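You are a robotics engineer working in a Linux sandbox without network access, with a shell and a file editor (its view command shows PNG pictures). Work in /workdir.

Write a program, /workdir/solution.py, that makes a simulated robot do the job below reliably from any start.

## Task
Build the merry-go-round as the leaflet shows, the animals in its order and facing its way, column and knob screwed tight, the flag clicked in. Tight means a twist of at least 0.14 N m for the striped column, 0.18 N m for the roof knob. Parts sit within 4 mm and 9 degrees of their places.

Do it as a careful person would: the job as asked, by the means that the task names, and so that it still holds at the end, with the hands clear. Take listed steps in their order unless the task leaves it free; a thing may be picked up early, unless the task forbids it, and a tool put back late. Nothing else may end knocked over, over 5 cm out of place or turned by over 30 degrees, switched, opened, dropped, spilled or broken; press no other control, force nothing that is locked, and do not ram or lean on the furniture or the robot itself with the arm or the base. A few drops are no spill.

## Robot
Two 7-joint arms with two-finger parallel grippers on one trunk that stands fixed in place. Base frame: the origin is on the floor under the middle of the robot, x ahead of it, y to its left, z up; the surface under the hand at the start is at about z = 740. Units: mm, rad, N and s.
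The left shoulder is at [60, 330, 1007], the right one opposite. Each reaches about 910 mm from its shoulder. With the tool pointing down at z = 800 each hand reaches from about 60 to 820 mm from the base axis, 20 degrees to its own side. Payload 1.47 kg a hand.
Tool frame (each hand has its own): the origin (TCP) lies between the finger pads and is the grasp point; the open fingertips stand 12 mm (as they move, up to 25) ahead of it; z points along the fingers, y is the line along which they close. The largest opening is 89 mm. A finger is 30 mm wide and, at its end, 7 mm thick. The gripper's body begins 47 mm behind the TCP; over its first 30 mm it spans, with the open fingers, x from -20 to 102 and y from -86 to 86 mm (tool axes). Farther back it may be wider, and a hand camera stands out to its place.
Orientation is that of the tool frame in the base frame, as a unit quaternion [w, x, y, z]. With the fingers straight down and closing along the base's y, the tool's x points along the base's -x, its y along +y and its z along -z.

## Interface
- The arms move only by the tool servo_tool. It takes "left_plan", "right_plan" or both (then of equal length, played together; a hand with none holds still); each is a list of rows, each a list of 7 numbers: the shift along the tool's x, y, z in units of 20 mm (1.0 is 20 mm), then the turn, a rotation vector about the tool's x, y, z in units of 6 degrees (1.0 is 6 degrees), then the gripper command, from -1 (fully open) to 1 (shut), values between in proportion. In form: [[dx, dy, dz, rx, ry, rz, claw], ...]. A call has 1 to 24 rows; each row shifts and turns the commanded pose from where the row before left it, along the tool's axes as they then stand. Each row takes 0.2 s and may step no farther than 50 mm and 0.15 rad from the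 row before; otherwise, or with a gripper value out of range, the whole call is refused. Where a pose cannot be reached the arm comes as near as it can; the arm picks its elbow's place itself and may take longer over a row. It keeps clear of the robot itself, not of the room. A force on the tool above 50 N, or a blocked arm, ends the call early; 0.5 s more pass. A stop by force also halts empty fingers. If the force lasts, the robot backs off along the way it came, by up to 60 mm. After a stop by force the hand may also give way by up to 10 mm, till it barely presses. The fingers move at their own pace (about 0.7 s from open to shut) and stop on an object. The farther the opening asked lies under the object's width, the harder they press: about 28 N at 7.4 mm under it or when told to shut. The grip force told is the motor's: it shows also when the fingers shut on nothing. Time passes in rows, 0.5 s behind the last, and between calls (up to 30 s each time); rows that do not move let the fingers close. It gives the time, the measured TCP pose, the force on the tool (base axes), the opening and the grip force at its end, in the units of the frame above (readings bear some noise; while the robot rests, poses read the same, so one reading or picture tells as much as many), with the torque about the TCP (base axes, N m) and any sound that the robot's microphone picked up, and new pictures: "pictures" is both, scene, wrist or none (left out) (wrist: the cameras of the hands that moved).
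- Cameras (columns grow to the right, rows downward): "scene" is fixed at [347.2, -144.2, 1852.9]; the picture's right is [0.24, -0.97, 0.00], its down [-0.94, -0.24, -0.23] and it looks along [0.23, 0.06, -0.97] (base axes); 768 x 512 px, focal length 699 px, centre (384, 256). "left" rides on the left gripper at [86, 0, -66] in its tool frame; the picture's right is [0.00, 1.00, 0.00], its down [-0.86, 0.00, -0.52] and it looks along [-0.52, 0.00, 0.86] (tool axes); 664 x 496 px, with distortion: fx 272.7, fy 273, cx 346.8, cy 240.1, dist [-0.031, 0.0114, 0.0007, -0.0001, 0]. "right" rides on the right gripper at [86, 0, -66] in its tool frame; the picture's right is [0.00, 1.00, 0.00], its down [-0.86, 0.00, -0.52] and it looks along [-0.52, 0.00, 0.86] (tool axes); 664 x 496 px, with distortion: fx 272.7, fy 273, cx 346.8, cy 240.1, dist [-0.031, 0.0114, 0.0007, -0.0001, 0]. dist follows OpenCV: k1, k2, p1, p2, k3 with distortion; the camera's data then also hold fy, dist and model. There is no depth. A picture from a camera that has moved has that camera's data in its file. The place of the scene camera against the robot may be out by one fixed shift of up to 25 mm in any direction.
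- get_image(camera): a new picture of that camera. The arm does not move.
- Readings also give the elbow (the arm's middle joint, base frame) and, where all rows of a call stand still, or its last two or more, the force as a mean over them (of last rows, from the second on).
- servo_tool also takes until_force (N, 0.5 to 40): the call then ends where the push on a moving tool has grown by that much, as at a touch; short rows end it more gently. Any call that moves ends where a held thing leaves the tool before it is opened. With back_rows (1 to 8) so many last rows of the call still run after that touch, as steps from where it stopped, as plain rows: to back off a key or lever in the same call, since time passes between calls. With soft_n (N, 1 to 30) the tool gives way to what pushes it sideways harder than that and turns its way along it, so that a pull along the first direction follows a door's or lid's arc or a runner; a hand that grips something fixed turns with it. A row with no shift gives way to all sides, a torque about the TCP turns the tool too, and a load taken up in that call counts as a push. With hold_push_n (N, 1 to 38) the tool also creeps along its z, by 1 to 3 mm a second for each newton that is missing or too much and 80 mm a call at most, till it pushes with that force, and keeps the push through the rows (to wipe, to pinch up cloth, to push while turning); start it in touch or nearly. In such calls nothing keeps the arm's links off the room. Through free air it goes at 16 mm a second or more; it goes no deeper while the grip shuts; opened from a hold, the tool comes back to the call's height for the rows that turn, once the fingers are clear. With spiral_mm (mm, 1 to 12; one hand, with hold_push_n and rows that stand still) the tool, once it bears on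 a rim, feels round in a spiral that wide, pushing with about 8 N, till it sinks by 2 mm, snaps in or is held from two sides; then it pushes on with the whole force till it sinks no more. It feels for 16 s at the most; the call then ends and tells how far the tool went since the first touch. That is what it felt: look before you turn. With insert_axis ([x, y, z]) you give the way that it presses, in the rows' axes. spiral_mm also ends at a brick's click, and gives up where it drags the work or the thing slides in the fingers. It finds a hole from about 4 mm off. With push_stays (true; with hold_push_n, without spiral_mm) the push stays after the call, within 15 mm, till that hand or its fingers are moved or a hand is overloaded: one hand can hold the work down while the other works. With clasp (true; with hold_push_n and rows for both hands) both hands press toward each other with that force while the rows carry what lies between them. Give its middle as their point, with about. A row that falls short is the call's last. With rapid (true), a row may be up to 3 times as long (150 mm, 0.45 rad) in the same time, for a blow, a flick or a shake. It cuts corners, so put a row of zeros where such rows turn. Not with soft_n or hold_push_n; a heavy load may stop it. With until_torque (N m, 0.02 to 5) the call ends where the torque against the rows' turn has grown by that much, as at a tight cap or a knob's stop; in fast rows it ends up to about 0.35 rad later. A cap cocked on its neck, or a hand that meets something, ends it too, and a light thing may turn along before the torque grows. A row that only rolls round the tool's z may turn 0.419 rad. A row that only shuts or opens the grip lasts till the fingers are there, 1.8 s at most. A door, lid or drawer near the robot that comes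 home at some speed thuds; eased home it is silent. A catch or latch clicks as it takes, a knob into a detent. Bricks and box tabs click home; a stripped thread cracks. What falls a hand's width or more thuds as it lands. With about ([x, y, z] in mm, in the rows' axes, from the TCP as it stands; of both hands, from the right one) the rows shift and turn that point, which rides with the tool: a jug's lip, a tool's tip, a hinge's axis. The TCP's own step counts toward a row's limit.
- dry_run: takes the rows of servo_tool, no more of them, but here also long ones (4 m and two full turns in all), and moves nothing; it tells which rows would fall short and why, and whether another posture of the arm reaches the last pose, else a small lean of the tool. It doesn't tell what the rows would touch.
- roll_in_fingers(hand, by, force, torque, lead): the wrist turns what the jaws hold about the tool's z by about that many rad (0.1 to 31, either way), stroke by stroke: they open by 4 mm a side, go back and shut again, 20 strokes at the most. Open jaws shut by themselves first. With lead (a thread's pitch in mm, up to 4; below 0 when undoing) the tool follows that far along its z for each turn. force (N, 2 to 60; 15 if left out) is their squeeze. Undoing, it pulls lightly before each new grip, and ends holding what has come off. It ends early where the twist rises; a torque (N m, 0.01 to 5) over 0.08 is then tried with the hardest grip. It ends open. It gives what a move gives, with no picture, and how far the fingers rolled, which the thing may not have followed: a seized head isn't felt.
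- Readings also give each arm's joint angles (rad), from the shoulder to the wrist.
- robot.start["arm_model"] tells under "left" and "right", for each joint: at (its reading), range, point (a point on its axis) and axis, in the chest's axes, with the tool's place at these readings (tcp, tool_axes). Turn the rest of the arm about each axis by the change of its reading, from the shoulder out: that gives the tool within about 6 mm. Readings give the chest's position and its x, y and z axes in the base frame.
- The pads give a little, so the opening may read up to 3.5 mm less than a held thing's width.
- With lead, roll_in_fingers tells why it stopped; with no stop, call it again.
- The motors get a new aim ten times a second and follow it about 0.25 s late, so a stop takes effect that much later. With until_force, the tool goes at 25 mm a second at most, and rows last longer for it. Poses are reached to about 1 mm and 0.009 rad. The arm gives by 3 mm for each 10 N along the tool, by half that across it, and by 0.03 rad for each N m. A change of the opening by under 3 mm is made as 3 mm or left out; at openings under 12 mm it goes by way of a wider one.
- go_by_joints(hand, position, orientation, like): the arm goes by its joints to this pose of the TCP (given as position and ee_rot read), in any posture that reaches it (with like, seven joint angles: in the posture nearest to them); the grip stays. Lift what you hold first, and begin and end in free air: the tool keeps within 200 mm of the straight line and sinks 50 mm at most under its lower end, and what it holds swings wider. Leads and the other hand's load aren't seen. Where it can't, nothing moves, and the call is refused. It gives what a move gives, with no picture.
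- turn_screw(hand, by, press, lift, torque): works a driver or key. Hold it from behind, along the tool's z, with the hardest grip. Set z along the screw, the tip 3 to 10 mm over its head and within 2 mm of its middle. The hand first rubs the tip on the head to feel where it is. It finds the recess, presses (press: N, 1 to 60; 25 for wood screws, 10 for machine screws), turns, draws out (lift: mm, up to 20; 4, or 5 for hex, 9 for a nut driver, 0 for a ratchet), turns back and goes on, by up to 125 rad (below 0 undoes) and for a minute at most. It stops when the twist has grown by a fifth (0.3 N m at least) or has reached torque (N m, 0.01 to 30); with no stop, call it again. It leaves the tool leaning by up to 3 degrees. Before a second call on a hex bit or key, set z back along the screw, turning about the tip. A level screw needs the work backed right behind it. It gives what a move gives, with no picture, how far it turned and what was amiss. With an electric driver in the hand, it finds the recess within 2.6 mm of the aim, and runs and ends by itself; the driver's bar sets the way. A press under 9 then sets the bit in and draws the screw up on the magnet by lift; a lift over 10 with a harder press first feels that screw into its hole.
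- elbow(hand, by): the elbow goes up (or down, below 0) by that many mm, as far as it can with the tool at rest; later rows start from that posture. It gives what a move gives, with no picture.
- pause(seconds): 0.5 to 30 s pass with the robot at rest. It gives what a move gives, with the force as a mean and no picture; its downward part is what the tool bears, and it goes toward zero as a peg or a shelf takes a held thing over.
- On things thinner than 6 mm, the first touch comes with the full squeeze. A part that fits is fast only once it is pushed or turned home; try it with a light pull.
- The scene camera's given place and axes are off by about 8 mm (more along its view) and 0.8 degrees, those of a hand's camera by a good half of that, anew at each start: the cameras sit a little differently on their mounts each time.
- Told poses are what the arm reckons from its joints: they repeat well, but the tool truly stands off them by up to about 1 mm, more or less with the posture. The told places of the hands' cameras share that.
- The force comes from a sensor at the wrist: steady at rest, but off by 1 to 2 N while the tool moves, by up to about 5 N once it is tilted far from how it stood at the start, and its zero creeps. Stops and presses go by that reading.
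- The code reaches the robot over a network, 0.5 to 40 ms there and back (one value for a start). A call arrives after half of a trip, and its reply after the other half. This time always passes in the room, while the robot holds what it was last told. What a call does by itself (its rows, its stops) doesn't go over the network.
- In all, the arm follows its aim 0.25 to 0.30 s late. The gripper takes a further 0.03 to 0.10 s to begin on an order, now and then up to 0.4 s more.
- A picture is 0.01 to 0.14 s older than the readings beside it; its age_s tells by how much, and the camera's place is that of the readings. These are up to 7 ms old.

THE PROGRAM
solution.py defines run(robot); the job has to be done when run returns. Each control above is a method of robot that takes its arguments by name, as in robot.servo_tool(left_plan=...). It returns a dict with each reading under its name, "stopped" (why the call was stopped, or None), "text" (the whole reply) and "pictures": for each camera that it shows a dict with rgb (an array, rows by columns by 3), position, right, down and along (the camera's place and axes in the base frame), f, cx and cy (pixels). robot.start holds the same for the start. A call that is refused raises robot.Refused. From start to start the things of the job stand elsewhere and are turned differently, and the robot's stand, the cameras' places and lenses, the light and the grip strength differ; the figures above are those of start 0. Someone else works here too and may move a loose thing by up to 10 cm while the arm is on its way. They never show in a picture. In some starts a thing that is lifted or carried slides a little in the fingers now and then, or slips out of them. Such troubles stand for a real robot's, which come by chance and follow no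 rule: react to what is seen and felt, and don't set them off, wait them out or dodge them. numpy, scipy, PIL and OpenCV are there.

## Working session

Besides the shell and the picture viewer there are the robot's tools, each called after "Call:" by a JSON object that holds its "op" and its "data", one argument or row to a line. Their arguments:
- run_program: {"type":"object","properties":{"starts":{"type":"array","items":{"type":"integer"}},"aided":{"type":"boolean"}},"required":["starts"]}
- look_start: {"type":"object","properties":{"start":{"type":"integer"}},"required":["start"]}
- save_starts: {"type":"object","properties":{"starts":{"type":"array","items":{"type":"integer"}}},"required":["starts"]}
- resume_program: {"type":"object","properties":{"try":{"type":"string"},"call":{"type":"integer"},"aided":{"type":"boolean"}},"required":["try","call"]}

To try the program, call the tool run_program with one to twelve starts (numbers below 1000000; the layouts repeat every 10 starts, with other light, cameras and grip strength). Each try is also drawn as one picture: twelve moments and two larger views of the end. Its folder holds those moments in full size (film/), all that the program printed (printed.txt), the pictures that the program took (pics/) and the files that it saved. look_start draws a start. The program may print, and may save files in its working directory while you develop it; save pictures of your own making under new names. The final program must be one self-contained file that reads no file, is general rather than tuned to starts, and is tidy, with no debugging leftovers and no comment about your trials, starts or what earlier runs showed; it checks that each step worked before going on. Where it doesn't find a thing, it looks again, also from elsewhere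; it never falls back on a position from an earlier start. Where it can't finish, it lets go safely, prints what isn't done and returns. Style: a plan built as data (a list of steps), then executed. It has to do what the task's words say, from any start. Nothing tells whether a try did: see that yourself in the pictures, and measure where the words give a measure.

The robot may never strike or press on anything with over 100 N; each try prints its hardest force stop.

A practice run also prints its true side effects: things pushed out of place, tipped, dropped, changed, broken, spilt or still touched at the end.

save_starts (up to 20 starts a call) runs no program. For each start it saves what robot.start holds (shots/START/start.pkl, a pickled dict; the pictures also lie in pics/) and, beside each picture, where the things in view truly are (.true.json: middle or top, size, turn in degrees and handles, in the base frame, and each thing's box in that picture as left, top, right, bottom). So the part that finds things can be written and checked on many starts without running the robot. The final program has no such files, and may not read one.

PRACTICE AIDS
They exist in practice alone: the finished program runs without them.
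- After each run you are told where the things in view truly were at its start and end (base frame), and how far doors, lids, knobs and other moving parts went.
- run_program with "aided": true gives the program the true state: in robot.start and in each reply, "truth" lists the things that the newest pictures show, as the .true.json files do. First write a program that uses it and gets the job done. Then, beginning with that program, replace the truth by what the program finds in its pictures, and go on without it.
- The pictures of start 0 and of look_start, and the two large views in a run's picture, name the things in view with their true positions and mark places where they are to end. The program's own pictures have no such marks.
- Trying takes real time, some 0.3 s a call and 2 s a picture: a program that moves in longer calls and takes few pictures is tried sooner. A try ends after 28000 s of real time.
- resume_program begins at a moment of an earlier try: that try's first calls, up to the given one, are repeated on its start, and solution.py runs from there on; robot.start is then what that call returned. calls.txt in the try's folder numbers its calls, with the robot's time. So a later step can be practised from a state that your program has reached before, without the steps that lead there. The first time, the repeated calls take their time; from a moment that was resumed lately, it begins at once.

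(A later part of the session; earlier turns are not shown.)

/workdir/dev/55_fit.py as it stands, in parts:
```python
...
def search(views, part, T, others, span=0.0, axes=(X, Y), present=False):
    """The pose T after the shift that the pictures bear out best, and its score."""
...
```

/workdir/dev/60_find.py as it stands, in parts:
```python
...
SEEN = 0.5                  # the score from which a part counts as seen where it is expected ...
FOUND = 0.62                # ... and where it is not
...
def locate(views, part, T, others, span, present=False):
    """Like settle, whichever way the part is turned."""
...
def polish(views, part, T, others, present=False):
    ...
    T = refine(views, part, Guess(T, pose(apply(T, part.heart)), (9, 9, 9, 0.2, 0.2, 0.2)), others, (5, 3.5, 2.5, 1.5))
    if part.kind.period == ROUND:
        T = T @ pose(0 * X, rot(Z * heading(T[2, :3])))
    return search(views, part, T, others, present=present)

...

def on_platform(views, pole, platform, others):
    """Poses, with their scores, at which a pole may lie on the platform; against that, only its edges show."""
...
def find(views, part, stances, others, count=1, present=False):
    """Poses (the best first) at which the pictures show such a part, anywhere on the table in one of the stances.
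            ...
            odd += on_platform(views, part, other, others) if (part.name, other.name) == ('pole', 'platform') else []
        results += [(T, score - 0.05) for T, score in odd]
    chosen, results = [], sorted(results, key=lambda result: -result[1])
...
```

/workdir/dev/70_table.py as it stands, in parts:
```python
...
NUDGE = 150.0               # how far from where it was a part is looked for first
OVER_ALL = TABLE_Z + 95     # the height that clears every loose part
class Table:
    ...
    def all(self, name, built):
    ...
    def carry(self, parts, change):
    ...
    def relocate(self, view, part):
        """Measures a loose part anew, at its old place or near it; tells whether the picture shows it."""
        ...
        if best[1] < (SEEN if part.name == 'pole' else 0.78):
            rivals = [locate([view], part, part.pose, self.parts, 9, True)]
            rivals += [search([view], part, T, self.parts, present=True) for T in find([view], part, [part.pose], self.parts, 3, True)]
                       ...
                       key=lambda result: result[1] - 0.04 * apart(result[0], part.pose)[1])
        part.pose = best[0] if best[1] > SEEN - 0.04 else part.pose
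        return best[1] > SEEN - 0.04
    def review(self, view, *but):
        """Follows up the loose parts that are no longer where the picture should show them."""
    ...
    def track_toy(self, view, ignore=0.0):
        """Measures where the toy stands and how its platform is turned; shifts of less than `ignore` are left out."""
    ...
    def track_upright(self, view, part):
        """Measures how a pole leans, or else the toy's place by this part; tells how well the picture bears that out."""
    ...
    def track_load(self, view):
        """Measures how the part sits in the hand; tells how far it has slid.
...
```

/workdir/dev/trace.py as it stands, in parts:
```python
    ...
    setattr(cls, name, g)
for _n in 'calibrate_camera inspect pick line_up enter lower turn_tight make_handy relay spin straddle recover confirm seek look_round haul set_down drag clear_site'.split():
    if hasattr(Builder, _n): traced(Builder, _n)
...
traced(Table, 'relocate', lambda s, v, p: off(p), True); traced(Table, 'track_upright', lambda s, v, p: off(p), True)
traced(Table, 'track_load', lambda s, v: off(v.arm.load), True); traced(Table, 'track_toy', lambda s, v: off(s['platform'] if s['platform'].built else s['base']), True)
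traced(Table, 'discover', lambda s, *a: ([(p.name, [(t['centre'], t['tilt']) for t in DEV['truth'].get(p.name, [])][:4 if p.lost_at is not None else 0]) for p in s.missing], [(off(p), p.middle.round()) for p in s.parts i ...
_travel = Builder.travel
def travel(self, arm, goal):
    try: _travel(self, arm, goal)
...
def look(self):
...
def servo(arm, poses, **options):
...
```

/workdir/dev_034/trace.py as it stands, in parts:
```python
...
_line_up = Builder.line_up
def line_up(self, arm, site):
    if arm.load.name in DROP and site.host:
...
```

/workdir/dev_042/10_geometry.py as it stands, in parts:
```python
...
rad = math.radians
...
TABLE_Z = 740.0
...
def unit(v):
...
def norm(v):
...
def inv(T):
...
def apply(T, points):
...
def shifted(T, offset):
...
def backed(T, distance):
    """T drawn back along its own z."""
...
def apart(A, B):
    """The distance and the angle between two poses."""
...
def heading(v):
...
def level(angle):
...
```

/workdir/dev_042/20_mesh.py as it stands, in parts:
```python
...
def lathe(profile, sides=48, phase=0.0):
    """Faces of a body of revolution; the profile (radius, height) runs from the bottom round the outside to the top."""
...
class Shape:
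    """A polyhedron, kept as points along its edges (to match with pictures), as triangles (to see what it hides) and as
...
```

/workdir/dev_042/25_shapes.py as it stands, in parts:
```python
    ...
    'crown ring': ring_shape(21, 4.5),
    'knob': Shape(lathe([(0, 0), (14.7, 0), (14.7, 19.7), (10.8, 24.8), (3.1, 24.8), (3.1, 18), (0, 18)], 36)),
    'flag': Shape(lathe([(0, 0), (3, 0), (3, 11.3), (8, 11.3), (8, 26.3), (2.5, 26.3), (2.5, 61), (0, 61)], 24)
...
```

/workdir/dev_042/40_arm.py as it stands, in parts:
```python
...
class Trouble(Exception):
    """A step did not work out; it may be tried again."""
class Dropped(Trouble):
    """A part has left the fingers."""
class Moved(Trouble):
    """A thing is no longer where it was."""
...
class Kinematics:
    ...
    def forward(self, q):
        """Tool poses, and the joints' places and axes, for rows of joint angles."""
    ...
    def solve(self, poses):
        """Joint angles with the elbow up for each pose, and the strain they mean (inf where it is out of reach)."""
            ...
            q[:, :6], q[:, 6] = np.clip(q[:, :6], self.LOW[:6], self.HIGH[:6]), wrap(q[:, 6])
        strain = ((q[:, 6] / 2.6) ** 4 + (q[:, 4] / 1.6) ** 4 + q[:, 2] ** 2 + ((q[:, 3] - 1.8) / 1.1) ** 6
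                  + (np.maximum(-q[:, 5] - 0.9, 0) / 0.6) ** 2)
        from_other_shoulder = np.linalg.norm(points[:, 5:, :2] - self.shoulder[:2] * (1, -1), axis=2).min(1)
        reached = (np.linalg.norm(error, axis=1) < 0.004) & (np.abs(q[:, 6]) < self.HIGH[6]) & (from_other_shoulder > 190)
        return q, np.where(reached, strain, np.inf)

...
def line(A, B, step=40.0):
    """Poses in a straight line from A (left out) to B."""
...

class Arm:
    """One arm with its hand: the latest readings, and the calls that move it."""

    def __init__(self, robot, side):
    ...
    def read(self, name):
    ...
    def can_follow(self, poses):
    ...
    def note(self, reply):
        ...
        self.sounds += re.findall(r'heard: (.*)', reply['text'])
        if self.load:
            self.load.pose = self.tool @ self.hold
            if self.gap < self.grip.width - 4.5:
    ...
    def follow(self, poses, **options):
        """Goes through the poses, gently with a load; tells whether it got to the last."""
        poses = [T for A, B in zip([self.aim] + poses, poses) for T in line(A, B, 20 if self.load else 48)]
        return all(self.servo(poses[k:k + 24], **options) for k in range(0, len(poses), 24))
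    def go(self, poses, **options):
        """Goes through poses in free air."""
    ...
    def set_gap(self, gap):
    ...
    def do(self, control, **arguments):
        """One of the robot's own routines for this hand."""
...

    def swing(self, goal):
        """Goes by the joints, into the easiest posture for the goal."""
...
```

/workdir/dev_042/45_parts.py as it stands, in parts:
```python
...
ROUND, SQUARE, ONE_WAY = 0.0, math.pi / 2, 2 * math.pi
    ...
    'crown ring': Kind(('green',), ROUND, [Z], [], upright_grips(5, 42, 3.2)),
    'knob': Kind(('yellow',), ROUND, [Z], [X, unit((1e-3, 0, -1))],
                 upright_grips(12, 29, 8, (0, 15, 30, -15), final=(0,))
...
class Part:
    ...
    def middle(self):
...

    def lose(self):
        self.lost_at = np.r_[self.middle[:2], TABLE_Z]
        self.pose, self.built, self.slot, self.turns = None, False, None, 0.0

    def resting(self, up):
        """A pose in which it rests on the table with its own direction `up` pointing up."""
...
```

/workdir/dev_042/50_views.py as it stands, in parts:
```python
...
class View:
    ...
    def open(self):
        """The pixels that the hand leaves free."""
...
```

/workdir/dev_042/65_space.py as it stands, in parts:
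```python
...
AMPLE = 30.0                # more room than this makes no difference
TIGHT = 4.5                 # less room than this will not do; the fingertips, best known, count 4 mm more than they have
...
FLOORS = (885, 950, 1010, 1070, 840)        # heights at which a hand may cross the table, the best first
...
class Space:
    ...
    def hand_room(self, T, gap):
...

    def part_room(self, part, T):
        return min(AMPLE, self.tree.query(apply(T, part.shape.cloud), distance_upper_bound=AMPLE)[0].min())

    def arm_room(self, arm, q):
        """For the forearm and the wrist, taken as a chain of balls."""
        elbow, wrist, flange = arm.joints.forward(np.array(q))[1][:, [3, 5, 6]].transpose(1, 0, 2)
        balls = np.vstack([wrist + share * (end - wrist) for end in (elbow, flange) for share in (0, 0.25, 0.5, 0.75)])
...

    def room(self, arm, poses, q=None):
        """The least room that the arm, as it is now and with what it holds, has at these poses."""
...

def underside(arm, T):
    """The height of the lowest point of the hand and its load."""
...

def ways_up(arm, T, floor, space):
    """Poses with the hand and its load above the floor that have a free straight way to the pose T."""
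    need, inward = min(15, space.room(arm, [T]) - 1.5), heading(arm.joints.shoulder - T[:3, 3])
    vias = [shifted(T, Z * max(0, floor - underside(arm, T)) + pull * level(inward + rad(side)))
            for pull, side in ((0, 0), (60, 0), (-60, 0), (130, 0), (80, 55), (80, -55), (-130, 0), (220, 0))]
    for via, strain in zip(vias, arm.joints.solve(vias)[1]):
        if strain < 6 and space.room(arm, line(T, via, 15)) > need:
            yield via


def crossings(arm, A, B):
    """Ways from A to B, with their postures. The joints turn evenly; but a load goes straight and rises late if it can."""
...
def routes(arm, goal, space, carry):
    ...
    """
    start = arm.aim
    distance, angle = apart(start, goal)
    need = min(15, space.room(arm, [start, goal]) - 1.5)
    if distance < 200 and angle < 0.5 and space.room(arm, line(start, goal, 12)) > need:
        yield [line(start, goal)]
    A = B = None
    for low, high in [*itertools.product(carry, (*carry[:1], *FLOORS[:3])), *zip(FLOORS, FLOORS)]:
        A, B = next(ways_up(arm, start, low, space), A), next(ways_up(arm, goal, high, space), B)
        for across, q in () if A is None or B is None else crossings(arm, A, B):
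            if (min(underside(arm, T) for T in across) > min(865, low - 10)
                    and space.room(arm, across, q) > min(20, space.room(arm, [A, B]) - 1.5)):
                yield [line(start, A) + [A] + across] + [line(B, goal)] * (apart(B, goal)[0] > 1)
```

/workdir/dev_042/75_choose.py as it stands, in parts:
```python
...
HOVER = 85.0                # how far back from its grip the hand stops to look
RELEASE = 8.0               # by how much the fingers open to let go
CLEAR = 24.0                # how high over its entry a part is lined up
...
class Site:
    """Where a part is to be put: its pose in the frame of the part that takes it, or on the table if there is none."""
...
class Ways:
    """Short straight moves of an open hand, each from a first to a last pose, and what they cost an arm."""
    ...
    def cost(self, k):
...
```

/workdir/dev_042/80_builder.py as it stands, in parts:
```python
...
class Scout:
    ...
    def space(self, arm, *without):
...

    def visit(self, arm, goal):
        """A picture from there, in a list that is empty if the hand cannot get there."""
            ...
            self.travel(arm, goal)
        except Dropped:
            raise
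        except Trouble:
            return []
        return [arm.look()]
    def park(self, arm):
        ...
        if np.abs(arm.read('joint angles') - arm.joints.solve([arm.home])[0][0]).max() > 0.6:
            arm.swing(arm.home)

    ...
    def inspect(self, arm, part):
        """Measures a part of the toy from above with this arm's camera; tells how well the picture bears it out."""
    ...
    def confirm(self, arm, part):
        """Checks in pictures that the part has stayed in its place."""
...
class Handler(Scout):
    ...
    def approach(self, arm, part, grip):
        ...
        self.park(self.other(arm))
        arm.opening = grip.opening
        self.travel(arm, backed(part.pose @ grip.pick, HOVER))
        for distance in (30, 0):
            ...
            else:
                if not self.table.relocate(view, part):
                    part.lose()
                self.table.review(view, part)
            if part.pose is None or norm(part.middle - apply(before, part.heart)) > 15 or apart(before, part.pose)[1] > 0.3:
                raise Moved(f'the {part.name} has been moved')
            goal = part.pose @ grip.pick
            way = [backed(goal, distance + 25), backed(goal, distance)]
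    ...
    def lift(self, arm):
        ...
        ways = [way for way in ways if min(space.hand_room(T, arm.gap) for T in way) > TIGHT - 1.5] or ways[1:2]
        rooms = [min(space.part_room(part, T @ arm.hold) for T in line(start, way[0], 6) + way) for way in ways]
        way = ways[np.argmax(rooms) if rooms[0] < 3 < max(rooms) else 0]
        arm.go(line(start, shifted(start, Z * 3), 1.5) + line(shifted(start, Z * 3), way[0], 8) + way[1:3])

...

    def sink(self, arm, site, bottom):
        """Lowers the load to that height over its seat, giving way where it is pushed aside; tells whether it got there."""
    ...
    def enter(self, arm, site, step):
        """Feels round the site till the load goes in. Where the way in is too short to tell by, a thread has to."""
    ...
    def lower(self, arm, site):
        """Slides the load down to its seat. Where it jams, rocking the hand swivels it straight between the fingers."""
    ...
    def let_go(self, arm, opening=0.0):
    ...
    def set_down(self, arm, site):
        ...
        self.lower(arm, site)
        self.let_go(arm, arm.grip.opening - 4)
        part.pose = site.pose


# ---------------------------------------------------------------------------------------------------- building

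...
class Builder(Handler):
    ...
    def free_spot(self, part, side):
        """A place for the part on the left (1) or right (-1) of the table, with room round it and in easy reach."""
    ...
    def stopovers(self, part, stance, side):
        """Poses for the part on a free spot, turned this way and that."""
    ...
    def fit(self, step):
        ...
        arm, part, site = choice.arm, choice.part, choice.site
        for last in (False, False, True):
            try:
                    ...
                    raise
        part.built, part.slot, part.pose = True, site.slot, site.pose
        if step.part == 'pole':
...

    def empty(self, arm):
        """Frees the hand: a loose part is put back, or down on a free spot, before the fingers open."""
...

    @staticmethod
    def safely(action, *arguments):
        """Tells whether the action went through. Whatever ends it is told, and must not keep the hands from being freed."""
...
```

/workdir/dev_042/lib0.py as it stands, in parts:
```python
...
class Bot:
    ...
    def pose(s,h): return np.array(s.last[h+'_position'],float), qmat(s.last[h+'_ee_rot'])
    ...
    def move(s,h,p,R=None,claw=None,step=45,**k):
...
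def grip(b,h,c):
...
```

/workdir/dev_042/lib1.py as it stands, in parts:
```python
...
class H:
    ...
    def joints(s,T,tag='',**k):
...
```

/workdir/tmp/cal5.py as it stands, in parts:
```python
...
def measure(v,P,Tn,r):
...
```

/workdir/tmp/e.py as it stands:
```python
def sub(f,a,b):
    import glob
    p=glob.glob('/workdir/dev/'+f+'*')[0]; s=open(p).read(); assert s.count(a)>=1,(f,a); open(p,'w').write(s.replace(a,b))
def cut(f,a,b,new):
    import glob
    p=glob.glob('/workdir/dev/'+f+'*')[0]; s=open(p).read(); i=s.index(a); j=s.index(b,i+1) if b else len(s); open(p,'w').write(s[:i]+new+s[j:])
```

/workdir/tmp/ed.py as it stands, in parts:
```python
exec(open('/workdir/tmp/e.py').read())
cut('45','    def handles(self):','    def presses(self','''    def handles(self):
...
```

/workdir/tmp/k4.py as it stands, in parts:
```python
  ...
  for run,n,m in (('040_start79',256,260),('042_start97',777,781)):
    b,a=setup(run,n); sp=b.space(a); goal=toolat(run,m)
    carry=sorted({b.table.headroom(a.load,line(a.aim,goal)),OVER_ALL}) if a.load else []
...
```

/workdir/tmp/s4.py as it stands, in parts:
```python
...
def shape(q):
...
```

View /workdir/tmp/a.png

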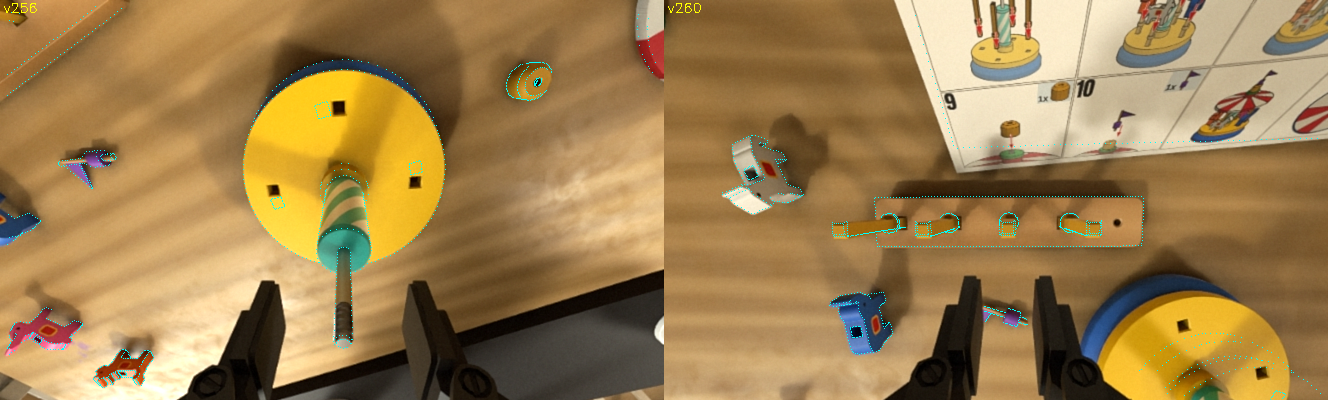

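```bash
cd /workdir && export OMP_NUM_THREADS=1; sed -i 's/b,a=setup(run,n); sp=/b,a=setup(run,n); a.opening=24 if not a.load else 0; sp=/' tmp/k4.py; python3 tmp/k4.py; cat dev/20_mesh.py | sed -n 35,72p
```

```text
040_start79 [(530, 77, 968, 12), (530, 77, 972, 12), (530, 77, 972, 12), (570, 104, 970, 12), (608, 136, 969, 30), (643, 173, 969, 30), (674, 214, 970, 30)]
  dense [12, 12, 8, 3, 1, 1, 5, 3, 5, 8, 12, 17, 22, 25, 28, 30, 30, 30, 30, 30, 30, 30, 30, 30, 30, 30, 30, 30, 30, 30]
042_start97 [(524, -310, 852, 5), (524, -310, 873, 5), (524, -310, 873, 5), (533, -296, 874, 4), (542, -283, 878, 5), (550, -270, 885, 5), (559, -257, 895, 4)]
  dense [5, 5, 5, 5, 5, 5, 5, 4, 4, 4, 5, 4, 4, 5, 5, 4, 4, 4, 4, 5, 5, 4, 5, 5, 5, 5, 5, 5, 5, 4]


class Shape:
    """A polyhedron, kept as points along its edges (to match with pictures), as triangles (to see what it hides) and as
    a cloud of points (to keep clear of it)."""

    def __init__(self, faces, rims=()):
        sides, triangles, normals, skin = {}, [], [], []
        for face in faces:
            normal = unit(np.cross(face, np.roll(face, -1, 0)).sum(0))
            skin += scatter(face, normal)
            keys = [tuple(np.round(p, 3)) for p in face]
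            for k in range(len(face)):
                if keys[k - 1] != keys[k]:
                    sides.setdefault(frozenset((keys[k - 1], keys[k])), [face[k - 1], face[k]]).append(normal)
                if k > 1 and len({keys[0], keys[k - 1], keys[k]}) == 3:
                    triangles.append((face[0], face[k - 1], face[k]))
                    normals.append(normal)
        edges = [(*e[:3], e[-1]) for e in sides.values()]
        samples = []
        for number, (a, b, n1, n2) in enumerate(edges + list(rims)):
            count = max(1, round(norm(b - a) / 1.5))
            samples += [(*(a + (b - a) * (k + 0.5) / count), *unit(b - a), *n1, *n2, number >= len(edges))
                        for k in range(count)]
        samples = np.array(samples)
        skin = np.vstack([samples[:, :3], *skin])
        cells = np.round(skin / (6 if np.ptp(skin[:, 0]) > 150 else 3))
        self.cloud = skin[np.unique(cells, axis=0, return_index=True)[1]]
        bend = (samples[:, 6:9] * samples[:, 9:12]).sum(1)
        samples, bend = samples[bend < 0.9999], bend[bend < 0.9999]
        self.points, self.tangents, self.normals1, self.normals2 = (samples[:, k:k + 3] for k in (0, 3, 6, 9))
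        self.sharp, self.rim = bend < 0.8, samples[:, 12] > 0
        self.triangles, self.normals = np.array(triangles), np.array(normals)
        self.corners = np.unique(np.round(self.triangles.reshape(-1, 3), 3), axis=0)
        self.middle = (self.corners.min(0) + self.corners.max(0)) / 2
        self.radius = float(np.linalg.norm(self.corners - self.middle, axis=1).max())
```

```bash
cd /workdir && export OMP_NUM_THREADS=1; python3 - <<'E'
exec(open('tmp/e.py').read())
# ---- space
cut('65','    def part_room(','    def arm_room(','''    def part_room(self, part, T):
        """Where the part touches something, this is the further below 0 the more of it does."""
        distances = self.tree.query(apply(T, part.shape.cloud), distance_upper_bound=AMPLE)[0]
        return min(AMPLE, distances.min()) - 0.2 * (distances < 3).sum()

''')
cut('65','    def room(','def underside(','''    def room(self, arm, T):
        """The least room that the hand, as it is now and with what it holds, has at this pose."""
        load = (self.part_room(arm.load, T @ arm.hold) + 4, underside(arm, T) - TABLE_Z + 4) if arm.load else ()
        return min([self.hand_room(T, arm.gap), *load])

    def lets_pass(self, arm, way, need, q=None):
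        """Whether the arm has more room than needed all along a way, from its first pose on."""
        return (self.arm_room(arm, arm.joints.solve(way)[0] if q is None else q) > min(need, 8)
                and all(self.room(arm, T) > need for A, B in zip(way, way[1:] or way) for T in line(A, B, 12)))


''')
cut('65','def ways_up(','def crossings(','''def ways_up(arm, T, floor, space):
    """Poses with the hand and its load above the floor that have a free straight way to the pose T."""
    need, inward = min(15, space.room(arm, T) - 1.5), heading(arm.joints.shoulder - T[:3, 3])
    vias = [shifted(T, Z * max(0, floor - underside(arm, T)) + pull * level(inward + rad(side)))
            for pull, side in ((0, 0), (60, 0), (-60, 0), (130, 0), (80, 55), (80, -55), (-130, 0), (220, 0))]
    for via, strain in zip(vias, arm.joints.solve(vias)[1]):
        if strain < 6 and space.lets_pass(arm, [T, *line(T, via)], need):
            yield via


''')
E
grep -n "\.room(" dev/*.py tmp/sim.py; cat tmp/sim.py
```

```text
dev/65_space.py:53:                and all(self.room(arm, T) > need for A, B in zip(way, way[1:] or way) for T in line(A, B, 12)))
dev/65_space.py:64:    need, inward = min(15, space.room(arm, T) - 1.5), heading(arm.joints.shoulder - T[:3, 3])
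dev/65_space.py:94:    need = min(15, space.room(arm, [start, goal]) - 1.5)
dev/65_space.py:95:    if distance < 200 and angle < 0.5 and space.room(arm, line(start, goal, 12)) > need:
dev/65_space.py:102:                    and space.room(arm, across, q) > min(20, space.room(arm, [A, B]) - 1.5)):
dev/80_builder.py:53:        if arm.joints.solve([goal])[1][0] > 6 or self.space(arm).room(arm, [goal]) < 20:
dev/80_builder.py:255:                     if strain < limit and space.room(arm, [T]) > 18 and list(ways_up(arm, T, FLOORS[1], space))), None)
dev/80_builder.py:642:        if arm.load or self.space(arm).room(arm, [arm.aim]) < 15:
tmp/sim.py:108:        sp=b.space(arm); f=lambda T:f'{T[:3,3].round()} z{T[:3,2].round(1)} x{T[:3,0].round(1)} q{arm.joints.solve([T])[0][0].round(1)} s{arm.joints.solve([T])[1][0]:.1f} room {sp.room(arm,[T]):.0f} up {[len(list(ways_up(arm,T,z,sp))) for z in FLOORS]}'
# paper simulator: sim.py MODE seeds...   MODE letters: f = full motion, m = parts moved, d = drops, v = verbose
import os; os.environ['UPTO']='99'
exec(open('/workdir/tmp/d.py').read())
import traceback
MODE=sys.argv[1]
RUNS={0:'034_start30',1:'031_start1',2:'034_start32',3:'030_start3',4:'030_start4',5:'034_start35',6:'034_start36',7:'034_start47',8:'031_start8',9:'034_start39'}
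S=types.SimpleNamespace()
class Refused(Exception): pass
LIM=np.array([[-3.054,3.054],[-2.02,2.05],[-3.054,3.054],[0.4,3.15],[-3.054,3.054],[-1.65,3.1],[-3.054,3.054]])
def track(K,q,T):
    q=q.copy()
    for i in range(12):
        F,points,axes=K.forward(q[None]); e=np.r_[(T[:3,3]-F[0,:3,3])/200,rotvec(T@inv(F[0]))]
        if norm(e)<3e-3: return q,True
        J=np.c_[np.cross(axes[0],F[0,:3,3]-points[0])/200,axes[0]]
        q=np.clip(q+np.linalg.solve(J@J.T+1e-3*np.eye(7),J@e),*LIM.T)
    return q,norm(e)<0.02
class Paper:
    Refused=Refused
    def __init__(s,start):
        s.start=start; s.r=dict(start); s.K={k:Kinematics(start,k) for k in ('left','right')}; s.width=0; s.rows=0
        s.T={k:pose(start[k+'_position'],Rotation.from_quat(np.roll(start[k+'_ee_rot'],-1)).as_matrix()) for k in s.K}
    def put(s,k,T,q,text=''):
        s.T[k]=T; s.r=dict(s.r,text=text,stopped=None); s.r[k+'_position']=T[:3,3]; s.r[k+'_ee_rot']=np.roll(Rotation.from_matrix(T[:3,:3]).as_quat(),1); s.r[k+'_joint angles']=q
        s.r[k+'_elbow']=s.K[k].forward(np.array([q]))[1][0,3]; return s.r
    def play(s,kw,real):
        k='left' if 'left_plan' in kw else 'right'; T=s.T[k]; q=np.array(s.r[k+'_joint angles']); short=False; rows=kw[k+'_plan']
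        if not 0<len(rows)<25: raise Refused('rows')
        for n,row in enumerate(rows):
            row=np.array(row)
            if real and (norm(row[:3])*20>50.01 or norm(row[3:6])*rad(6)>0.1501): raise Refused('step')
            N=T@pose(row[:3]*20,rot(row[3:6]*rad(6)))
            if 'f' in MODE:
                for P in line(T,N,50): q,ok=track(s.K[k],q,P); short|=not ok
            T=N
        if 'f' not in MODE: q=s.K[k].solve([T])[0][0]
        return k,T,q,short
    def dry_run(s,**kw): return dict(text='would fall short' if s.play(kw,0)[3] else 'ok')
    def servo_tool(s,**kw):
        if kw.get('until_force')==3: return dict(s.r,stopped='force')
        k,T,q,short=s.play(kw,1); s.rows+=len(kw[k+'_plan'])
        if short: T=s.K[k].forward(q[None])[0][0]; say('SHORT',k)
        r=s.put(k,T,q,'out of reach' if short else 'heard: snap' if kw.get('until_force')==12 else '')
        want=(1-kw[k+'_plan'][-1][6])/2*FULL_GAP; r[k+'_finger_gap']=max(want,s.width) if want<1 else want; return r
    def elbow(s,hand,by):
        q=s.K[hand].solve([s.T[hand]])[0][0]; old=np.array(s.r[hand+'_joint angles']); q[6]=old[6]+wrap(q[6]-old[6])
        return s.put(hand,s.T[hand],q if np.abs(q-old)[4:].max()<1.5 and abs(q[6])<3.05 else old)
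    def go_by_joints(s,hand,position,orientation,like): say('swing'); return s.put(hand,pose(position,Rotation.from_quat(np.roll(orientation,-1)).as_matrix()),np.array(like))
    def roll_in_fingers(s,hand,**k):
        r=s.put(hand,shifted(s.T[hand],-5*Z),s.r[hand+'_joint angles'],'fingers rolled: 30 rose to the torque'); r[hand+'_finger_gap']=45; return r
def say(*a):
    S.log.append(' '.join(map(str,a)))
    if 'v' in MODE: print('   ',*a,flush=True)
PIC=np.zeros((496,664,3),np.float32)
def look(arm):
    v=View.__new__(View); v.arm,v.tool,v.gap=arm,arm.tool,arm.gap; v.raw=PIC; v.K=np.array([[273,0,340],[0,273,245],[0,0,1.]]); v.distortion=np.zeros(5)
    v.told=arm.tool@pose(CAMERA,np.c_[(0,1,0),(-.857,0,-.515),(-.515,0,.857)]); return v
Arm.look=look
def discover(tab,views):
    for p in tab.missing:
        if p in S.truth and views: p.pose=S.truth[p]
Table.discover=discover; Table.relocate=lambda *a:True; Table.review=Table.check_neighbours=lambda *a:None; Table.track_toy=lambda *a,**k:True; Table.track_upright=lambda *a:0.9; Table.track_load=lambda *a:(0,0)
Builder.starts_thread=lambda *a:True
_lose=Part.lose
def lose(p): S.truth[p]=p.pose; _lose(p)
Part.lose=lose
def scatter(tab,p,near,radius,stances):
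    for _ in range(300):
        spot=near+radius*np.sqrt(S.rng.random())*level(S.rng.random()*7); T=p.moved(stances[S.rng.integers(len(stances))],spot,S.rng.random()*7 if len(stances)>1 or radius>100 else 0)
        pts=np.vstack(tab.clouds(p)); pts=pts[pts[:,2]<800]
        if 280<spot[0]<880 and abs(spot[1])<640 and cKDTree(pts[:,:2]).query(apply(T,p.shape.cloud)[:,:2])[0].min()>5 and apply(inv(tab['leaflet'].pose),spot)[0]<0 or spot[1]>300 and spot[0]<880 and cKDTree(pts[:,:2]).query(apply(T,p.shape.cloud)[:,:2])[0].min()>30: return T
    return p.pose
def fmt(p): return f'{p.middle[:2].round()} up{p.pose[2,:3].round(1)} z{round(np.degrees(heading(p.pose[:,2])))} x{round(np.degrees(heading(p.pose[:,0])))}'
_pick=Builder.pick
def pick(b,arm,p,g):
    b.arms[0].robot.width=g.width; say('pick',p.name,arm.side[0],g.name); _pick(b,arm,p,g)
    if S.drop.get(p.name):
        S.drop[p.name]-=1; arm.load=None; b.arms[0].robot.width=0; arm.set_gap(0); p.lose(); p.pose=S.truth[p]
        st=p.stances; w=st+st[1:3]*3*(p.name in RIDERS)
        if p.name=='pole': w=st[1:]
        if p.name=='column': w=st[:1]
        p.pose=scatter(b.table,p,p.middle,220,w); say('DROP',p.name,fmt(p)); p.lose(); raise Dropped('dropped')
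Builder.pick=pick
def wrapped(name,f=lambda *a:''):
    g=getattr(Builder,name)
    def h(b,*a):
        r=g(b,*a); say(name,f(r,*a)); return r
    setattr(Builder,name,h)
wrapped('spin',lambda r,a:round(np.degrees(a))); wrapped('haul',lambda r,p:r); wrapped('relay',lambda r,p,*a:f'{r} {fmt(p)}'); wrapped('arrange',lambda r,t,s:f'{s.part} {r.cost:.1f}')
_set=Builder.set_down
def set_down(b,arm,site): _set(b,arm,site); b.arms[0].robot.width=0
Builder.set_down=set_down
_servo=Arm.servo
def servo(arm,poses,**k):
    b=S.b
    if 'f' in MODE and len(poses)>2 and 'hold_push_n' not in k and k.get('until_force') not in (12,3):
        sp=b.space(arm); room=min(sp.hand_room(T,max(arm.gap,1)) for T in poses)
        if room<1.5:
            T=min(poses,key=lambda T:sp.hand_room(T,max(arm.gap,1))); d,n=min((box_distances(hand_boxes(arm.gap),apply(inv(T),apply(p.pose,p.shape.cloud))).min(),p.name) for p in b.table.parts if p.pose is not None and p is not arm.load)
            if room!=0: say('CLOSE',round(room,1),arm.side,T[:3,3].round(),n,round(d,1),[round(sp.hand_room(T,max(arm.gap,1))) for T in poses])
    if arm.load and not k: S.high+=[(arm.load.name,underside(arm,T)-TABLE_Z) for T in poses]
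    return _servo(arm,poses,**k)
Arm.servo=servo
_glide=Builder.glide
def glide(b,arm,goal):
    r=_glide(b,arm,goal)
    if not r and 'g' in MODE:
        sp=b.space(arm); f=lambda T:f'{T[:3,3].round()} z{T[:3,2].round(1)} x{T[:3,0].round(1)} q{arm.joints.solve([T])[0][0].round(1)} s{arm.joints.solve([T])[1][0]:.1f} room {sp.room(arm,[T]):.0f} up {[len(list(ways_up(arm,T,z,sp))) for z in FLOORS]}'
        say('NOGLIDE routes',len(list(routes(arm,goal,sp))),'q',arm.read('joint angles').round(1),'\n      from',f(arm.aim),'\n      to',f(goal))
    return r
Builder.glide=glide
def print(*a,**k): 
    import builtins
    if k.pop('flush',0): builtins.print(*a,flush=True)
    else: say('MSG',*a)
for seed in map(int,sys.argv[2:]):
    lay=seed%10; S.rng=np.random.default_rng(seed); S.log=[]; S.truth={}; S.high=[]; t0=time.time()
    st=pickle.load(open(f'/workdir/runs/{RUNS[lay]}/state0.pkl','rb')); R=Paper(pickle.load(open(f'/workdir/shots/{lay}/start.pkl','rb'))); S.b=b=Builder(R)
    for p,v in zip(b.table.parts,st['parts']): p.pose,p.built,p.slot=v
    S.drop={s.part:1 for s in PLAN if 'd' in MODE and S.rng.random()<0.6}
    if 'm' in MODE:
        for p in b.table.parts:
            if p.name not in ('leaflet','holder','pole','base') and S.rng.random()<0.5: p.pose=scatter(b.table,p,p.middle,100,[p.pose])
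    res='ok'; fails=[]
    try: b.clear_site()
    except Trouble as e: print(e); b.recover()
    say('cleared')
    if 'c' in MODE: print(seed,S.log,flush=True); continue
    for step in PLAN:
        n=len(S.log)
        job=Job(step)
        while not job.done and job.tries<TRIES:
            try: b.attempt(job)
            except Trouble as e: print(e); b.recover()
            except Exception: res=traceback.format_exc()[-700:]; break
        ok=job.done
        if not ok:
            p=b.table.all(step.part,False)[0] if b.table.all(step.part,False) else None
            fails.append(step.part+' '+(fmt(p) if p and p.pose is not None else '')+' '+' | '.join(list(dict.fromkeys(S.log[n:]))[:7]))
            pickle.dump(dict(step=PLAN.index(step),parts=[(q.pose,q.built,q.slot) for q in b.table.parts]),open(f'/workdir/tmp/fail{seed}_{step.part[:4]}.pkl','wb'))
            if p is None: break
            site=b.sites(step)[0]; p.pose,p.built,p.slot=shifted(site.pose,-Z*step.thread),True,site.slot; b.failures.clear()
    b.stand_clear()
    count=lambda w:sum(l.startswith(w) for l in S.log)
    print(seed,res,{w:count(w) for w in ('DROP','relay True','haul True','spin','swing','SHORT','CLOSE','MSG') if count(w)},'worst',max([float(l.split()[-1]) for l,m in zip(S.log,S.log[1:]) if l.startswith('arrange') and m.startswith('pick')]),f'rows {R.rows} {time.time()-t0:.0f}s',flush=True)
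    if 'h' in MODE: print('   ',' '.join(f'{n[:4]} {len(h)}:{np.mean(h):.0f}/{max(h):.0f}' for n in dict.fromkeys(n for n,_ in S.high) for h in [[z for m,z in S.high if m==n]]),flush=True)
    for f in fails: print('    FAIL',f[:420],flush=True)
    for l in dict.fromkeys(l for l in S.log if l.startswith(('CLOSE','MSG')) and 'dropped' not in l and 'cannot be picked' not in l): print('    ',l,flush=True)
```

```bash
cd /workdir && export OMP_NUM_THREADS=1; python3 - <<'E'
exec(open('tmp/e.py').read())
cut('65','    def room(','def underside(','''    def room(self, arm, *way, q=None):
        """The least room that the arm, as it is now and with what it holds, has at a pose or all along a way."""
        rooms = [self.arm_room(arm, arm.joints.solve(way)[0] if q is None else q)]
        for T in [way[0], *trail(way, 14)]:
            rooms.append(self.hand_room(T, arm.gap))
            if arm.load:
                rooms += [self.part_room(arm.load, T @ arm.hold) + 4, underside(arm, T) - TABLE_Z + 4]
        return min(rooms)


''')
sub('65','space.lets_pass(arm, [T, *line(T, via)], need)','space.room(arm, T, *line(T, via)) > need')
cut('65','    start = arm.aim\n    distance','','''    start = arm.aim
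    distance, angle = apart(start, goal)

    def free(way, need, q=None):
        ends = min(space.room(arm, T) for T in (way[0], way[-1]))
        return space.room(arm, *way, q=q) > np.clip(ends - 1.5, TIGHT - 1.5, need)

    if distance < 200 and angle < 0.5 and free([start, *line(start, goal)], 15):
        yield [line(start, goal)]
    A = B = None
    for low, high in [*itertools.product(carry, (*carry[:1], *FLOORS[:3])), *zip(FLOORS, FLOORS)]:
        A, B = next(ways_up(arm, start, low, space), A), next(ways_up(arm, goal, high, space), B)
        for across, q in () if A is None or B is None or space.room(arm, A) < 13 else crossings(arm, A, B):
            if min(underside(arm, T) for T in across) > min(865, low - 10) and free([A, *across], 20, q):
                yield [line(start, A) + [A] + across] + [line(B, goal)] * (apart(B, goal)[0] > 1)
''')
sub('40','''

class Arm:''','''

def trail(way, step):
    """Poses, a step apart at most, along a way (its first pose left out)."""
    return [T for A, B in zip(way, way[1:]) for T in line(A, B, step)]


class Arm:''')
sub('40','[T for A, B in zip([self.aim] + poses, poses) for T in line(A, B, 20 if self.load else 48)]','trail([self.aim, *poses], 20 if self.load else 48)')
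sub('80','.room(arm, [goal])','.room(arm, goal)'); sub('80','.room(arm, [T])','.room(arm, T)'); sub('80','.room(arm, [arm.aim])','.room(arm, arm.aim)')
# ---- kinematics
cut('40','        strain = ((q','        return q, np.where','''        strain = ((q[:, 6] / 2.6) ** 4 + (q[:, 4] / 1.6) ** 4 + q[:, 2] ** 2 + ((q[:, 3] - 1.8) / 1.1) ** 6
                  + (np.maximum(-q[:, 5] - 0.9, 0) / 0.6) ** 2 + np.clip(0.5 - q[:, 5], 0, 0.7))
        to_other_shoulder = np.linalg.norm(points[:, 5:, :2] - self.shoulder[:2] * (1, -1), axis=2).min(1)
        reached = (np.linalg.norm(error, axis=1) < 0.004) & (np.abs(q[:, 6]) < self.HIGH[6]) & (to_other_shoulder > 255)
''')
cut('40','        if self.load:\n            self.load.pose','    def servo(','''        part = self.load
        if part:
            part.pose = self.tool @ self.hold
        if part and self.gap < 1.5:
            self.load = None
            part.lose()
            raise Dropped(f'the {part.name} slipped out of the fingers')
        if part and self.gap < self.grip.width - 4.5:
            self.grip, self.taken_from = replace(self.grip, width=self.gap), None
            self.hold = inv(self.tool) @ shifted(part.pose, -Z * part.shape.radius)
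            raise Moved(f'the {part.name} has slid, and hangs from the fingers')

''')
cut('40','    def swing(','    def look(','''    def swing(self, q):
        """Goes by the joints into a posture."""
        goal = self.joints.forward(q[None])[0][0]
        self.do('go_by_joints', position=goal[:3, 3].tolist(), like=q.tolist(),
                orientation=np.roll(Rotation.from_matrix(goal[:3, :3]).as_quat(), 1).tolist())

''')
# ---- scout
cut('80','    def travel(','    def visit(','''    def unwind(self, arm):
        """Takes the arm into its easiest posture, stage by stage, rearing it on the way as far as need be."""
        now, easy, space = arm.read('joint angles'), arm.joints.solve([arm.home])[0][0], self.space(arm)
        shares = np.linspace(0, 1, 2 + int(np.abs(easy - now).max() / 0.1))
        for rear in (0, 0.25, 0.5, 0.8):
            q = now + np.outer(shares, easy - now)
            q[:, 1] -= rear * np.sin(math.pi * shares ** 0.7)
            way = arm.joints.forward(q)[0]
            if min(underside(arm, T) for T in way) > OVER_ALL and space.room(arm, *way, q=q) > 25:
                for stage in q[:0:-7][::-1]:
                    arm.swing(stage)
                return
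        raise Trouble(f'the {arm.side} hand cannot get clear')

    def travel(self, arm, goal):
        """Takes the hand to the goal; if need be by way of its easiest posture, taken high over everything."""
        if self.glide(arm, goal):
            return
        top = max([TABLE_Z + 130] + [apply(part.pose, part.shape.corners)[:, 2].max() for part in self.table.toy])
        for floor in (FLOORS[0], top + 70):
            ways = [line(arm.aim, T) for T in ways_up(arm, arm.aim, floor, self.space(arm))]
            arm.follow(next((way for way in ways if arm.can_follow(way)), ways[0] if ways else []))
        self.unwind(arm)
        if not self.glide(arm, goal):
            raise Trouble(f'the {arm.side} hand has no free way')

    def set_fingers(self, arm, gap):
        """Sets their gap, after lifting the hand to where they have room to move."""
        space, gaps = self.space(arm), np.linspace(arm.gap, gap, 4)
        spots = (T for floor in (0, *FLOORS) for T in ways_up(arm, arm.aim, floor, space))
        spot = next((T for T in spots if min(space.hand_room(T, gap) for gap in gaps) > 13), arm.aim)
        if apart(arm.aim, spot)[0] > 1:
            arm.go([spot])
        arm.set_gap(gap)

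''')
sub('80','''        except Dropped:
            raise
        except Trouble:
            return []''','''        except (Dropped, Moved):
            raise
        except Trouble:
            return []''')
sub('80','            arm.swing(arm.home)','            self.unwind(arm)')
cut('80','        arm.opening = grip.opening\n','            goal = part.pose @ grip.pick','''        self.set_fingers(arm, grip.opening)
        self.travel(arm, backed(part.pose @ grip.pick, HOVER))
        for distance in (30, 0):
            before, view = part.pose, arm.look()
            if not part.built:
                self.table.relocate(view, part) or part.lose()
                self.table.review(view, part)
            elif self.table.track_toy(view):
                self.table.track_upright(view, part)
            else:
                self.inspect(arm, part)
                raise Moved('the toy has been moved')
            if part.pose is None or part.strayed(before):
                raise Moved(f'the {part.name} has been moved')
''')
sub('80','''                self.table.relocate(view, part) or part.lose()
''','''                if not self.table.relocate(view, part):
                    part.lose()
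''')
sub('45','''    def lose(self):''','''    def strayed(self, T):
        """Whether it is farther from the pose T than a second measuring would account for."""
        return norm(self.middle - apply(T, self.heart)) > 15 or apart(T, self.pose)[1] > 0.3

    def lose(self):''')
cut('80','        rooms = [min(space.part_room(part, T @ arm.hold) for T in line(start, way[0], 6)','        arm.go(line(start, shifted(start, Z * 3), 1.5)','''        way = min(ways, key=lambda way: norm((way[-1] - start)[:2, 3]) / 20 + sum(
            max(0, 3 - space.part_room(part, T @ arm.hold)) for T in trail([start, *way], 6)))
''')
cut('80','    def line_up(','    def sink(','''    def measure(self, view, site):
        """Measures the site with the camera of the hand that carries a part to it; tells whether that can see it."""
        arm, table = view.arm, self.table
        lookout = None if arm.load.broad else self.lookout(view, site)
        if lookout is not None:
            self.travel(arm, lookout)
            view = arm.look()
            table.track_load(view)
            if not table.track_toy(view):
                self.inspect(arm, site.host)
            elif 0 < table.track_upright(view, site.host) < SEEN - 0.15 and site.host.name == 'pole':
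                self.confirm(arm, site.host)
        return lookout is not None

    def effort(self, arm, site):
        """What it costs the arm to bring its load down on a site."""
        last, first = (shifted(site.pose, Z * height) @ inv(arm.hold) for height in (2, site.travel + CLEAR))
        return Ways(arm, self.space(arm), [(first, last, arm.gap + RELEASE)]).cost(0)

    def line_up(self, arm, site):
        """Brings the load over its site, after measuring both."""
        table, view, planned, measured = self.table, arm.look(), site.pose, False
        table.track_load(view)
        for _ in range(3):
            measured = site.host and (measured or self.measure(view, site))
            if apart(planned, site.pose)[0] > 12 and self.effort(arm, site) > 9:
                raise Moved('the toy has been moved')
            self.travel(arm, shifted(site.pose, Z * (site.travel + CLEAR)) @ inv(arm.hold))
            before, view = site.pose, arm.look()
            if site.host and not (measured and table.track_toy(view, 7) or table.track_toy(self.other(arm).look(), 7)):
                raise Moved('the toy has been moved')
            slid, moved = table.track_load(view)[0] > 6, apart(before, site.pose)[0] > 6
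            if not (slid or moved):
                return
            measured = measured and not moved

''')
sub('80','''        self.let_go(arm, arm.grip.opening - 4)
        part.pose = site.pose
''','''        self.let_go(arm, arm.grip.opening - 4)
        part.pose = site.pose
        if site.pose[2, :3] @ arm.taken_from[2, :3] < 0.97:
            part.lose()                 # it has been turned over, and may have tipped on
''')
cut('80','        for last in (False, False, True):','        part.built, part.slot','''        for last in (False, True):
            try:
                self.line_up(arm, site)
                self.enter(arm, site, step)
                self.lower(arm, site)
                break
            except Dropped:
                if norm((part.lost_at - apply(site.pose, part.heart))[:2]) > 8:
                    raise
                break                   # it fell right over its place, and may well be in it
            except Trouble as trouble:
                if last or isinstance(trouble, Moved) or not site.host.built:
                    raise
''')
cut('80','    def empty(','    @staticmethod','''    def put_back(self, arm):
        """Sets the load down where it was taken from, or else on a free spot."""
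        part, was = arm.load, arm.taken_from
        back = Site(None, was, 14.0 * (part.kind.lift > 0 and was[2, 2] > 0.98))
        sites = [back] * bool(back.travel or self.space(arm).part_room(part, was) > 5)
        sites += [site for side in (1, -1) for site in self.stopovers(part, part.resting(was[2, :3]), side)]
        efforts = [self.effort(arm, site) + 5 * (site is not back) for site in sites]
        for k in np.argsort(efforts)[:3]:
            if arm.load and efforts[k] < math.inf and self.safely(self.set_down, arm, sites[k]):
                part.lose()

    def let_down(self, arm):
        """Lowers the load, however it hangs, onto a free spot."""
        part, space = arm.load, self.space(arm)
        self.glide(arm, part.moved(arm.aim @ arm.hold, self.free_spot(part, arm.outward)) @ inv(arm.hold))
        way = line(arm.aim, shifted(arm.aim, Z * (TABLE_Z - arm.aim[2, 3])), 5)
        rooms = [min(space.hand_room(T, arm.gap), space.arm_room(arm, [q])) for T, q in zip(way, arm.joints.solve(way)[0])]
        arm.follow(way[:np.argmax(np.less(rooms, TIGHT))], until_force=4)
        self.let_go(arm)
        part.lose()

    def empty(self, arm):
        """Frees the hand; a loose part is put down before the fingers open."""
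        if arm.load and not arm.load.built and arm.taken_from is not None:
            self.put_back(arm)
        if arm.load and not arm.load.built:
            self.let_down(arm)
        if arm.load or self.space(arm).room(arm, arm.aim) < 15:
            self.let_go(arm)

''')
sub('45','''        self.lost_at = np.r_[self.middle[:2], TABLE_Z]
''','''        if self.pose is not None:
            self.lost_at = np.r_[self.middle[:2], TABLE_Z]
''')
# ---- knob, pole
sub('45',"[X, unit((1e-3, 0, -1))],","[X, unit((1e-3, 0, -1)), unit((5.1, 0, -3.9))],")
sub('25',"Shape(lathe([(0, 0), (14.7, 0), (14.7, 19.7), (10.8, 24.8), (3.1, 24.8), (3.1, 18), (0, 18)], 36)),","Shape(lathe([(0, 8), (3.7, 8), (3.7, 0), (14.7, 0), (14.7, 19.7), (10.8, 24.8), (3.1, 24.8), (3.1, 18),\n                         (0, 18)], 36)),")
sub('60','''    if part.kind.period == ROUND:
        T = T @ pose''','''    if part.kind.period == ROUND or part.name == 'pole' and abs(T[2, 2]) < 0.9:
        T = T @ pose''')
sub('60','''        results += [(T, score - 0.05) for T, score in odd]''','''        results += [(T, score - (0.05 if propped(part, T, others) else 0.18)) for T, score in odd]''')
sub('60','''def on_platform(''','''def propped(part, T, others):
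    """Whether the part, at the pose T, either lies on the table or touches something else."""
    cloud = apply(T, part.shape.cloud)
    feet, tree = cloud[cloud[:, 2] < TABLE_Z + 3, :2], cKDTree(cloud)
    return len(feet) > 0 and np.ptp(feet, axis=0).max() > 30 or any(
        tree.query(apply(other.pose, other.shape.cloud), distance_upper_bound=9)[0].min() < 9
        for other in others if other is not part and other.pose is not None)


def on_platform(''')
cut('70','            rivals = [locate([view], part, part.pose','        part.pose = best[0] if','''            rivals = [search([view], part, T, self.parts, present=True)
                      for T in find([view], part, [part.pose], self.parts, 3, True)]
            rivals = [(T, score - 0.05) for T, score in [locate([view], part, part.pose, self.parts, 9, True), *rivals]
                      if apart(T, part.pose)[0] < (NUDGE if score > FOUND + 0.04 else 15)]
            best = max([best, *rivals], key=lambda result: result[1] - 0.04 * apart(result[0], part.pose)[1])
''')
E
sed -i 's/sp.room(arm,\[T\])/sp.room(arm,T)/; s/routes(arm,goal,sp))/routes(arm,goal,sp,[]))/; s/^def lose(p): S.truth\[p\]=p.pose; _lose(p)/def lose(p):\n    if p.pose is not None: S.truth[p]=p.pose\n    _lose(p)/; s/sp=b.space(arm); room=min(sp.hand_room(T,max(arm.gap,1)) for T in poses)/sp=b.space(arm); room=min(sp.hand_room(T,max(arm.gap,1)) for T in trail([arm.aim,*poses],8))/' tmp/sim.py
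sed -i "s/traced(Table, 'track_toy', lambda s, v:/traced(Table, 'track_toy', lambda s, v, *a:/; s/haul set_down drag clear_site/haul set_down drag clear_site unwind put_back let_down/" dev/trace.py
cat tmp/two.sh; time tmp/two.sh f 0 9
```

```text
#!/bin/bash
# two.sh MODE first last
cd /workdir; export OMP_NUM_THREADS=1
(timeout ${T:-560} python3 tmp/sim.py $1 $(seq $2 2 $3) > tmp/o1.txt 2>&1 &  timeout ${T:-560} python3 tmp/sim.py $1 $(seq $(($2+1)) 2 $3) > tmp/o2.txt 2>&1; wait); cat tmp/o1.txt tmp/o2.txt | cut -c1-${W:-330}
0 ok {'relay True': 2, 'spin': 2} worst inf rows 2669 112s
2 ok {'relay True': 1, 'spin': 2, 'swing': 4} worst inf rows 2463 109s
4 ok {} worst 3.8 rows 2207 80s
6 ok {'relay True': 1} worst inf rows 2345 94s
8 ok {'relay True': 1, 'spin': 1, 'CLOSE': 1} worst 5.9 rows 2451 113s
     CLOSE 1.5 right [564. -29. 972.] crown ring -2.3 [2, 4, 8, 16, 25, 25]
1 ok {} worst 5.8 rows 2375 97s
3 ok {'spin': 1} worst 6.0 rows 2394 89s
5 ok {'CLOSE': 1} worst 3.9 rows 2201 85s
     CLOSE 0.7 right [575.  -5. 966.] crown ring -3.3 [1, 2, 7, 15, 17, 17]
7 ok {'spin': 4} worst 4.3 rows 2756 103s
9 ok {} worst 4.7 rows 2294 95s
real	8m29.736s
user	16m8.599s
sys	0m5.980s
```

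```bash
cd /workdir && export OMP_NUM_THREADS=1; (python3 -m cProfile -o tmp/prof tmp/sim.py fv 5 > tmp/o1 2>&1 & python3 tmp/sim.py fvg 2 > tmp/o2 2>&1; wait); tail -14 tmp/o1; grep -B6 -A3 -m1 swing tmp/o2; python3 -c "
import pstats; pstats.Stats('tmp/prof').sort_stats('cumtime').print_stats(22)" | tail -26 | cut -c1-130
```

```text
    pick rabbit l (20, 180, 36, 0, 0)
    arrange lion 2.9
    pick lion l (20, 180, 36, 0, 0)
    arrange roof 0.6
    pick roof r (36, 0, 0, 0, 0)
    arrange crown ring 1.3
    pick crown ring r (42, 320, 12, 0, 0)
    arrange knob 0.8
    pick knob r (29, 340, 0, 0, 0)
    arrange flag 3.9
    pick flag r (16, 282, 102, 0, 0)
    CLOSE 0.7 right [575.  -5. 966.] crown ring -3.3 [1, 2, 7, 15, 17, 17]
5 ok {'CLOSE': 1} worst 3.9 rows 2201 96s
     CLOSE 0.7 right [575.  -5. 966.] crown ring -3.3 [1, 2, 7, 15, 17, 17]
    spin 45
    arrange rabbit 3.0
    pick rabbit l (20, 180, 36, 0, 0)
    NOGLIDE routes 35 q [-0.9  0.6  1.   2.2  1.3 -0.4 -1.5] 
      from [613. 417. 810.] z[ 0.6  0.  -0.8] x[0.8 0.  0.6] q[-0.4  0.4  0.2  2.4 -0.2 -0.3 -0. ] s0.8 room 30 up [7, 7, 8, 8, 7] 
      to [683.  31. 911.] z[ 0.  -0.6 -0.8] x[ 0.1 -0.8  0.6] q[ 0.2  0.7  0.2  1.4  0.6  0.9 -1.5] s0.2 room 20 up [4, 5, 5, 5, 4]
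    swing
    swing
    swing
    swing

   ncalls  tottime  percall  cumtime  percall filename:lineno(function)
    399/1    0.006    0.000   97.849   97.849 {built-in method builtins.exec}
        1    0.001    0.001   97.849   97.849 tmp/sim.py:1(<module>)
       15    0.000    0.000   92.239    6.149 /workdir/dev/80_builder.py:712(attempt)
       15    0.000    0.000   90.192    6.013 /workdir/dev/80_builder.py:578(fit)
       52    0.000    0.000   64.485    1.240 /workdir/dev/80_builder.py:51(travel)
       52    0.001    0.000   64.485    1.240 tmp/sim.py:107(glide)
       52    0.003    0.000   64.484    1.240 /workdir/dev/80_builder.py:25(glide)
  627/371    0.001    0.000   63.116    0.170 {built-in method builtins.next}
       15    0.003    0.000   60.648    4.043 /workdir/dev/80_builder.py:299(line_up)
      104    0.001    0.000   58.345    0.561 /workdir/dev/80_builder.py:28(<genexpr>)
      104    0.012    0.000   57.431    0.552 /workdir/dev/65_space.py:86(routes)
     2493    0.130    0.000   53.705    0.022 /workdir/dev/65_space.py:45(room)
    30204    6.687    0.000   41.601    0.001 /workdir/dev/65_space.py:27(hand_room)
      530    0.008    0.000   41.481    0.078 /workdir/dev/65_space.py:94(free)
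       15    0.001    0.000   33.877    2.258 /workdir/dev/80_builder.py:280(measure)
       15    0.001    0.000   27.797    1.853 /workdir/dev/80_builder.py:425(fetch)
     3132    4.208    0.001   26.512    0.008 /workdir/dev/40_arm.py:43(solve)
  1159497   23.509    0.000   23.509    0.000 {method 'reduce' of 'numpy.ufunc' objects}
    30220    5.067    0.000   20.640    0.001 /workdir/dev/30_gripper.py:34(box_distances)
1313112/1027501    0.180    0.000   20.527    0.000 {built-in method builtins.min}
       19    0.064    0.003   15.274    0.804 /workdir/dev/75_choose.py:62(choose)
       15    0.000    0.000   13.980    0.932 tmp/sim.py:77(pick)
```

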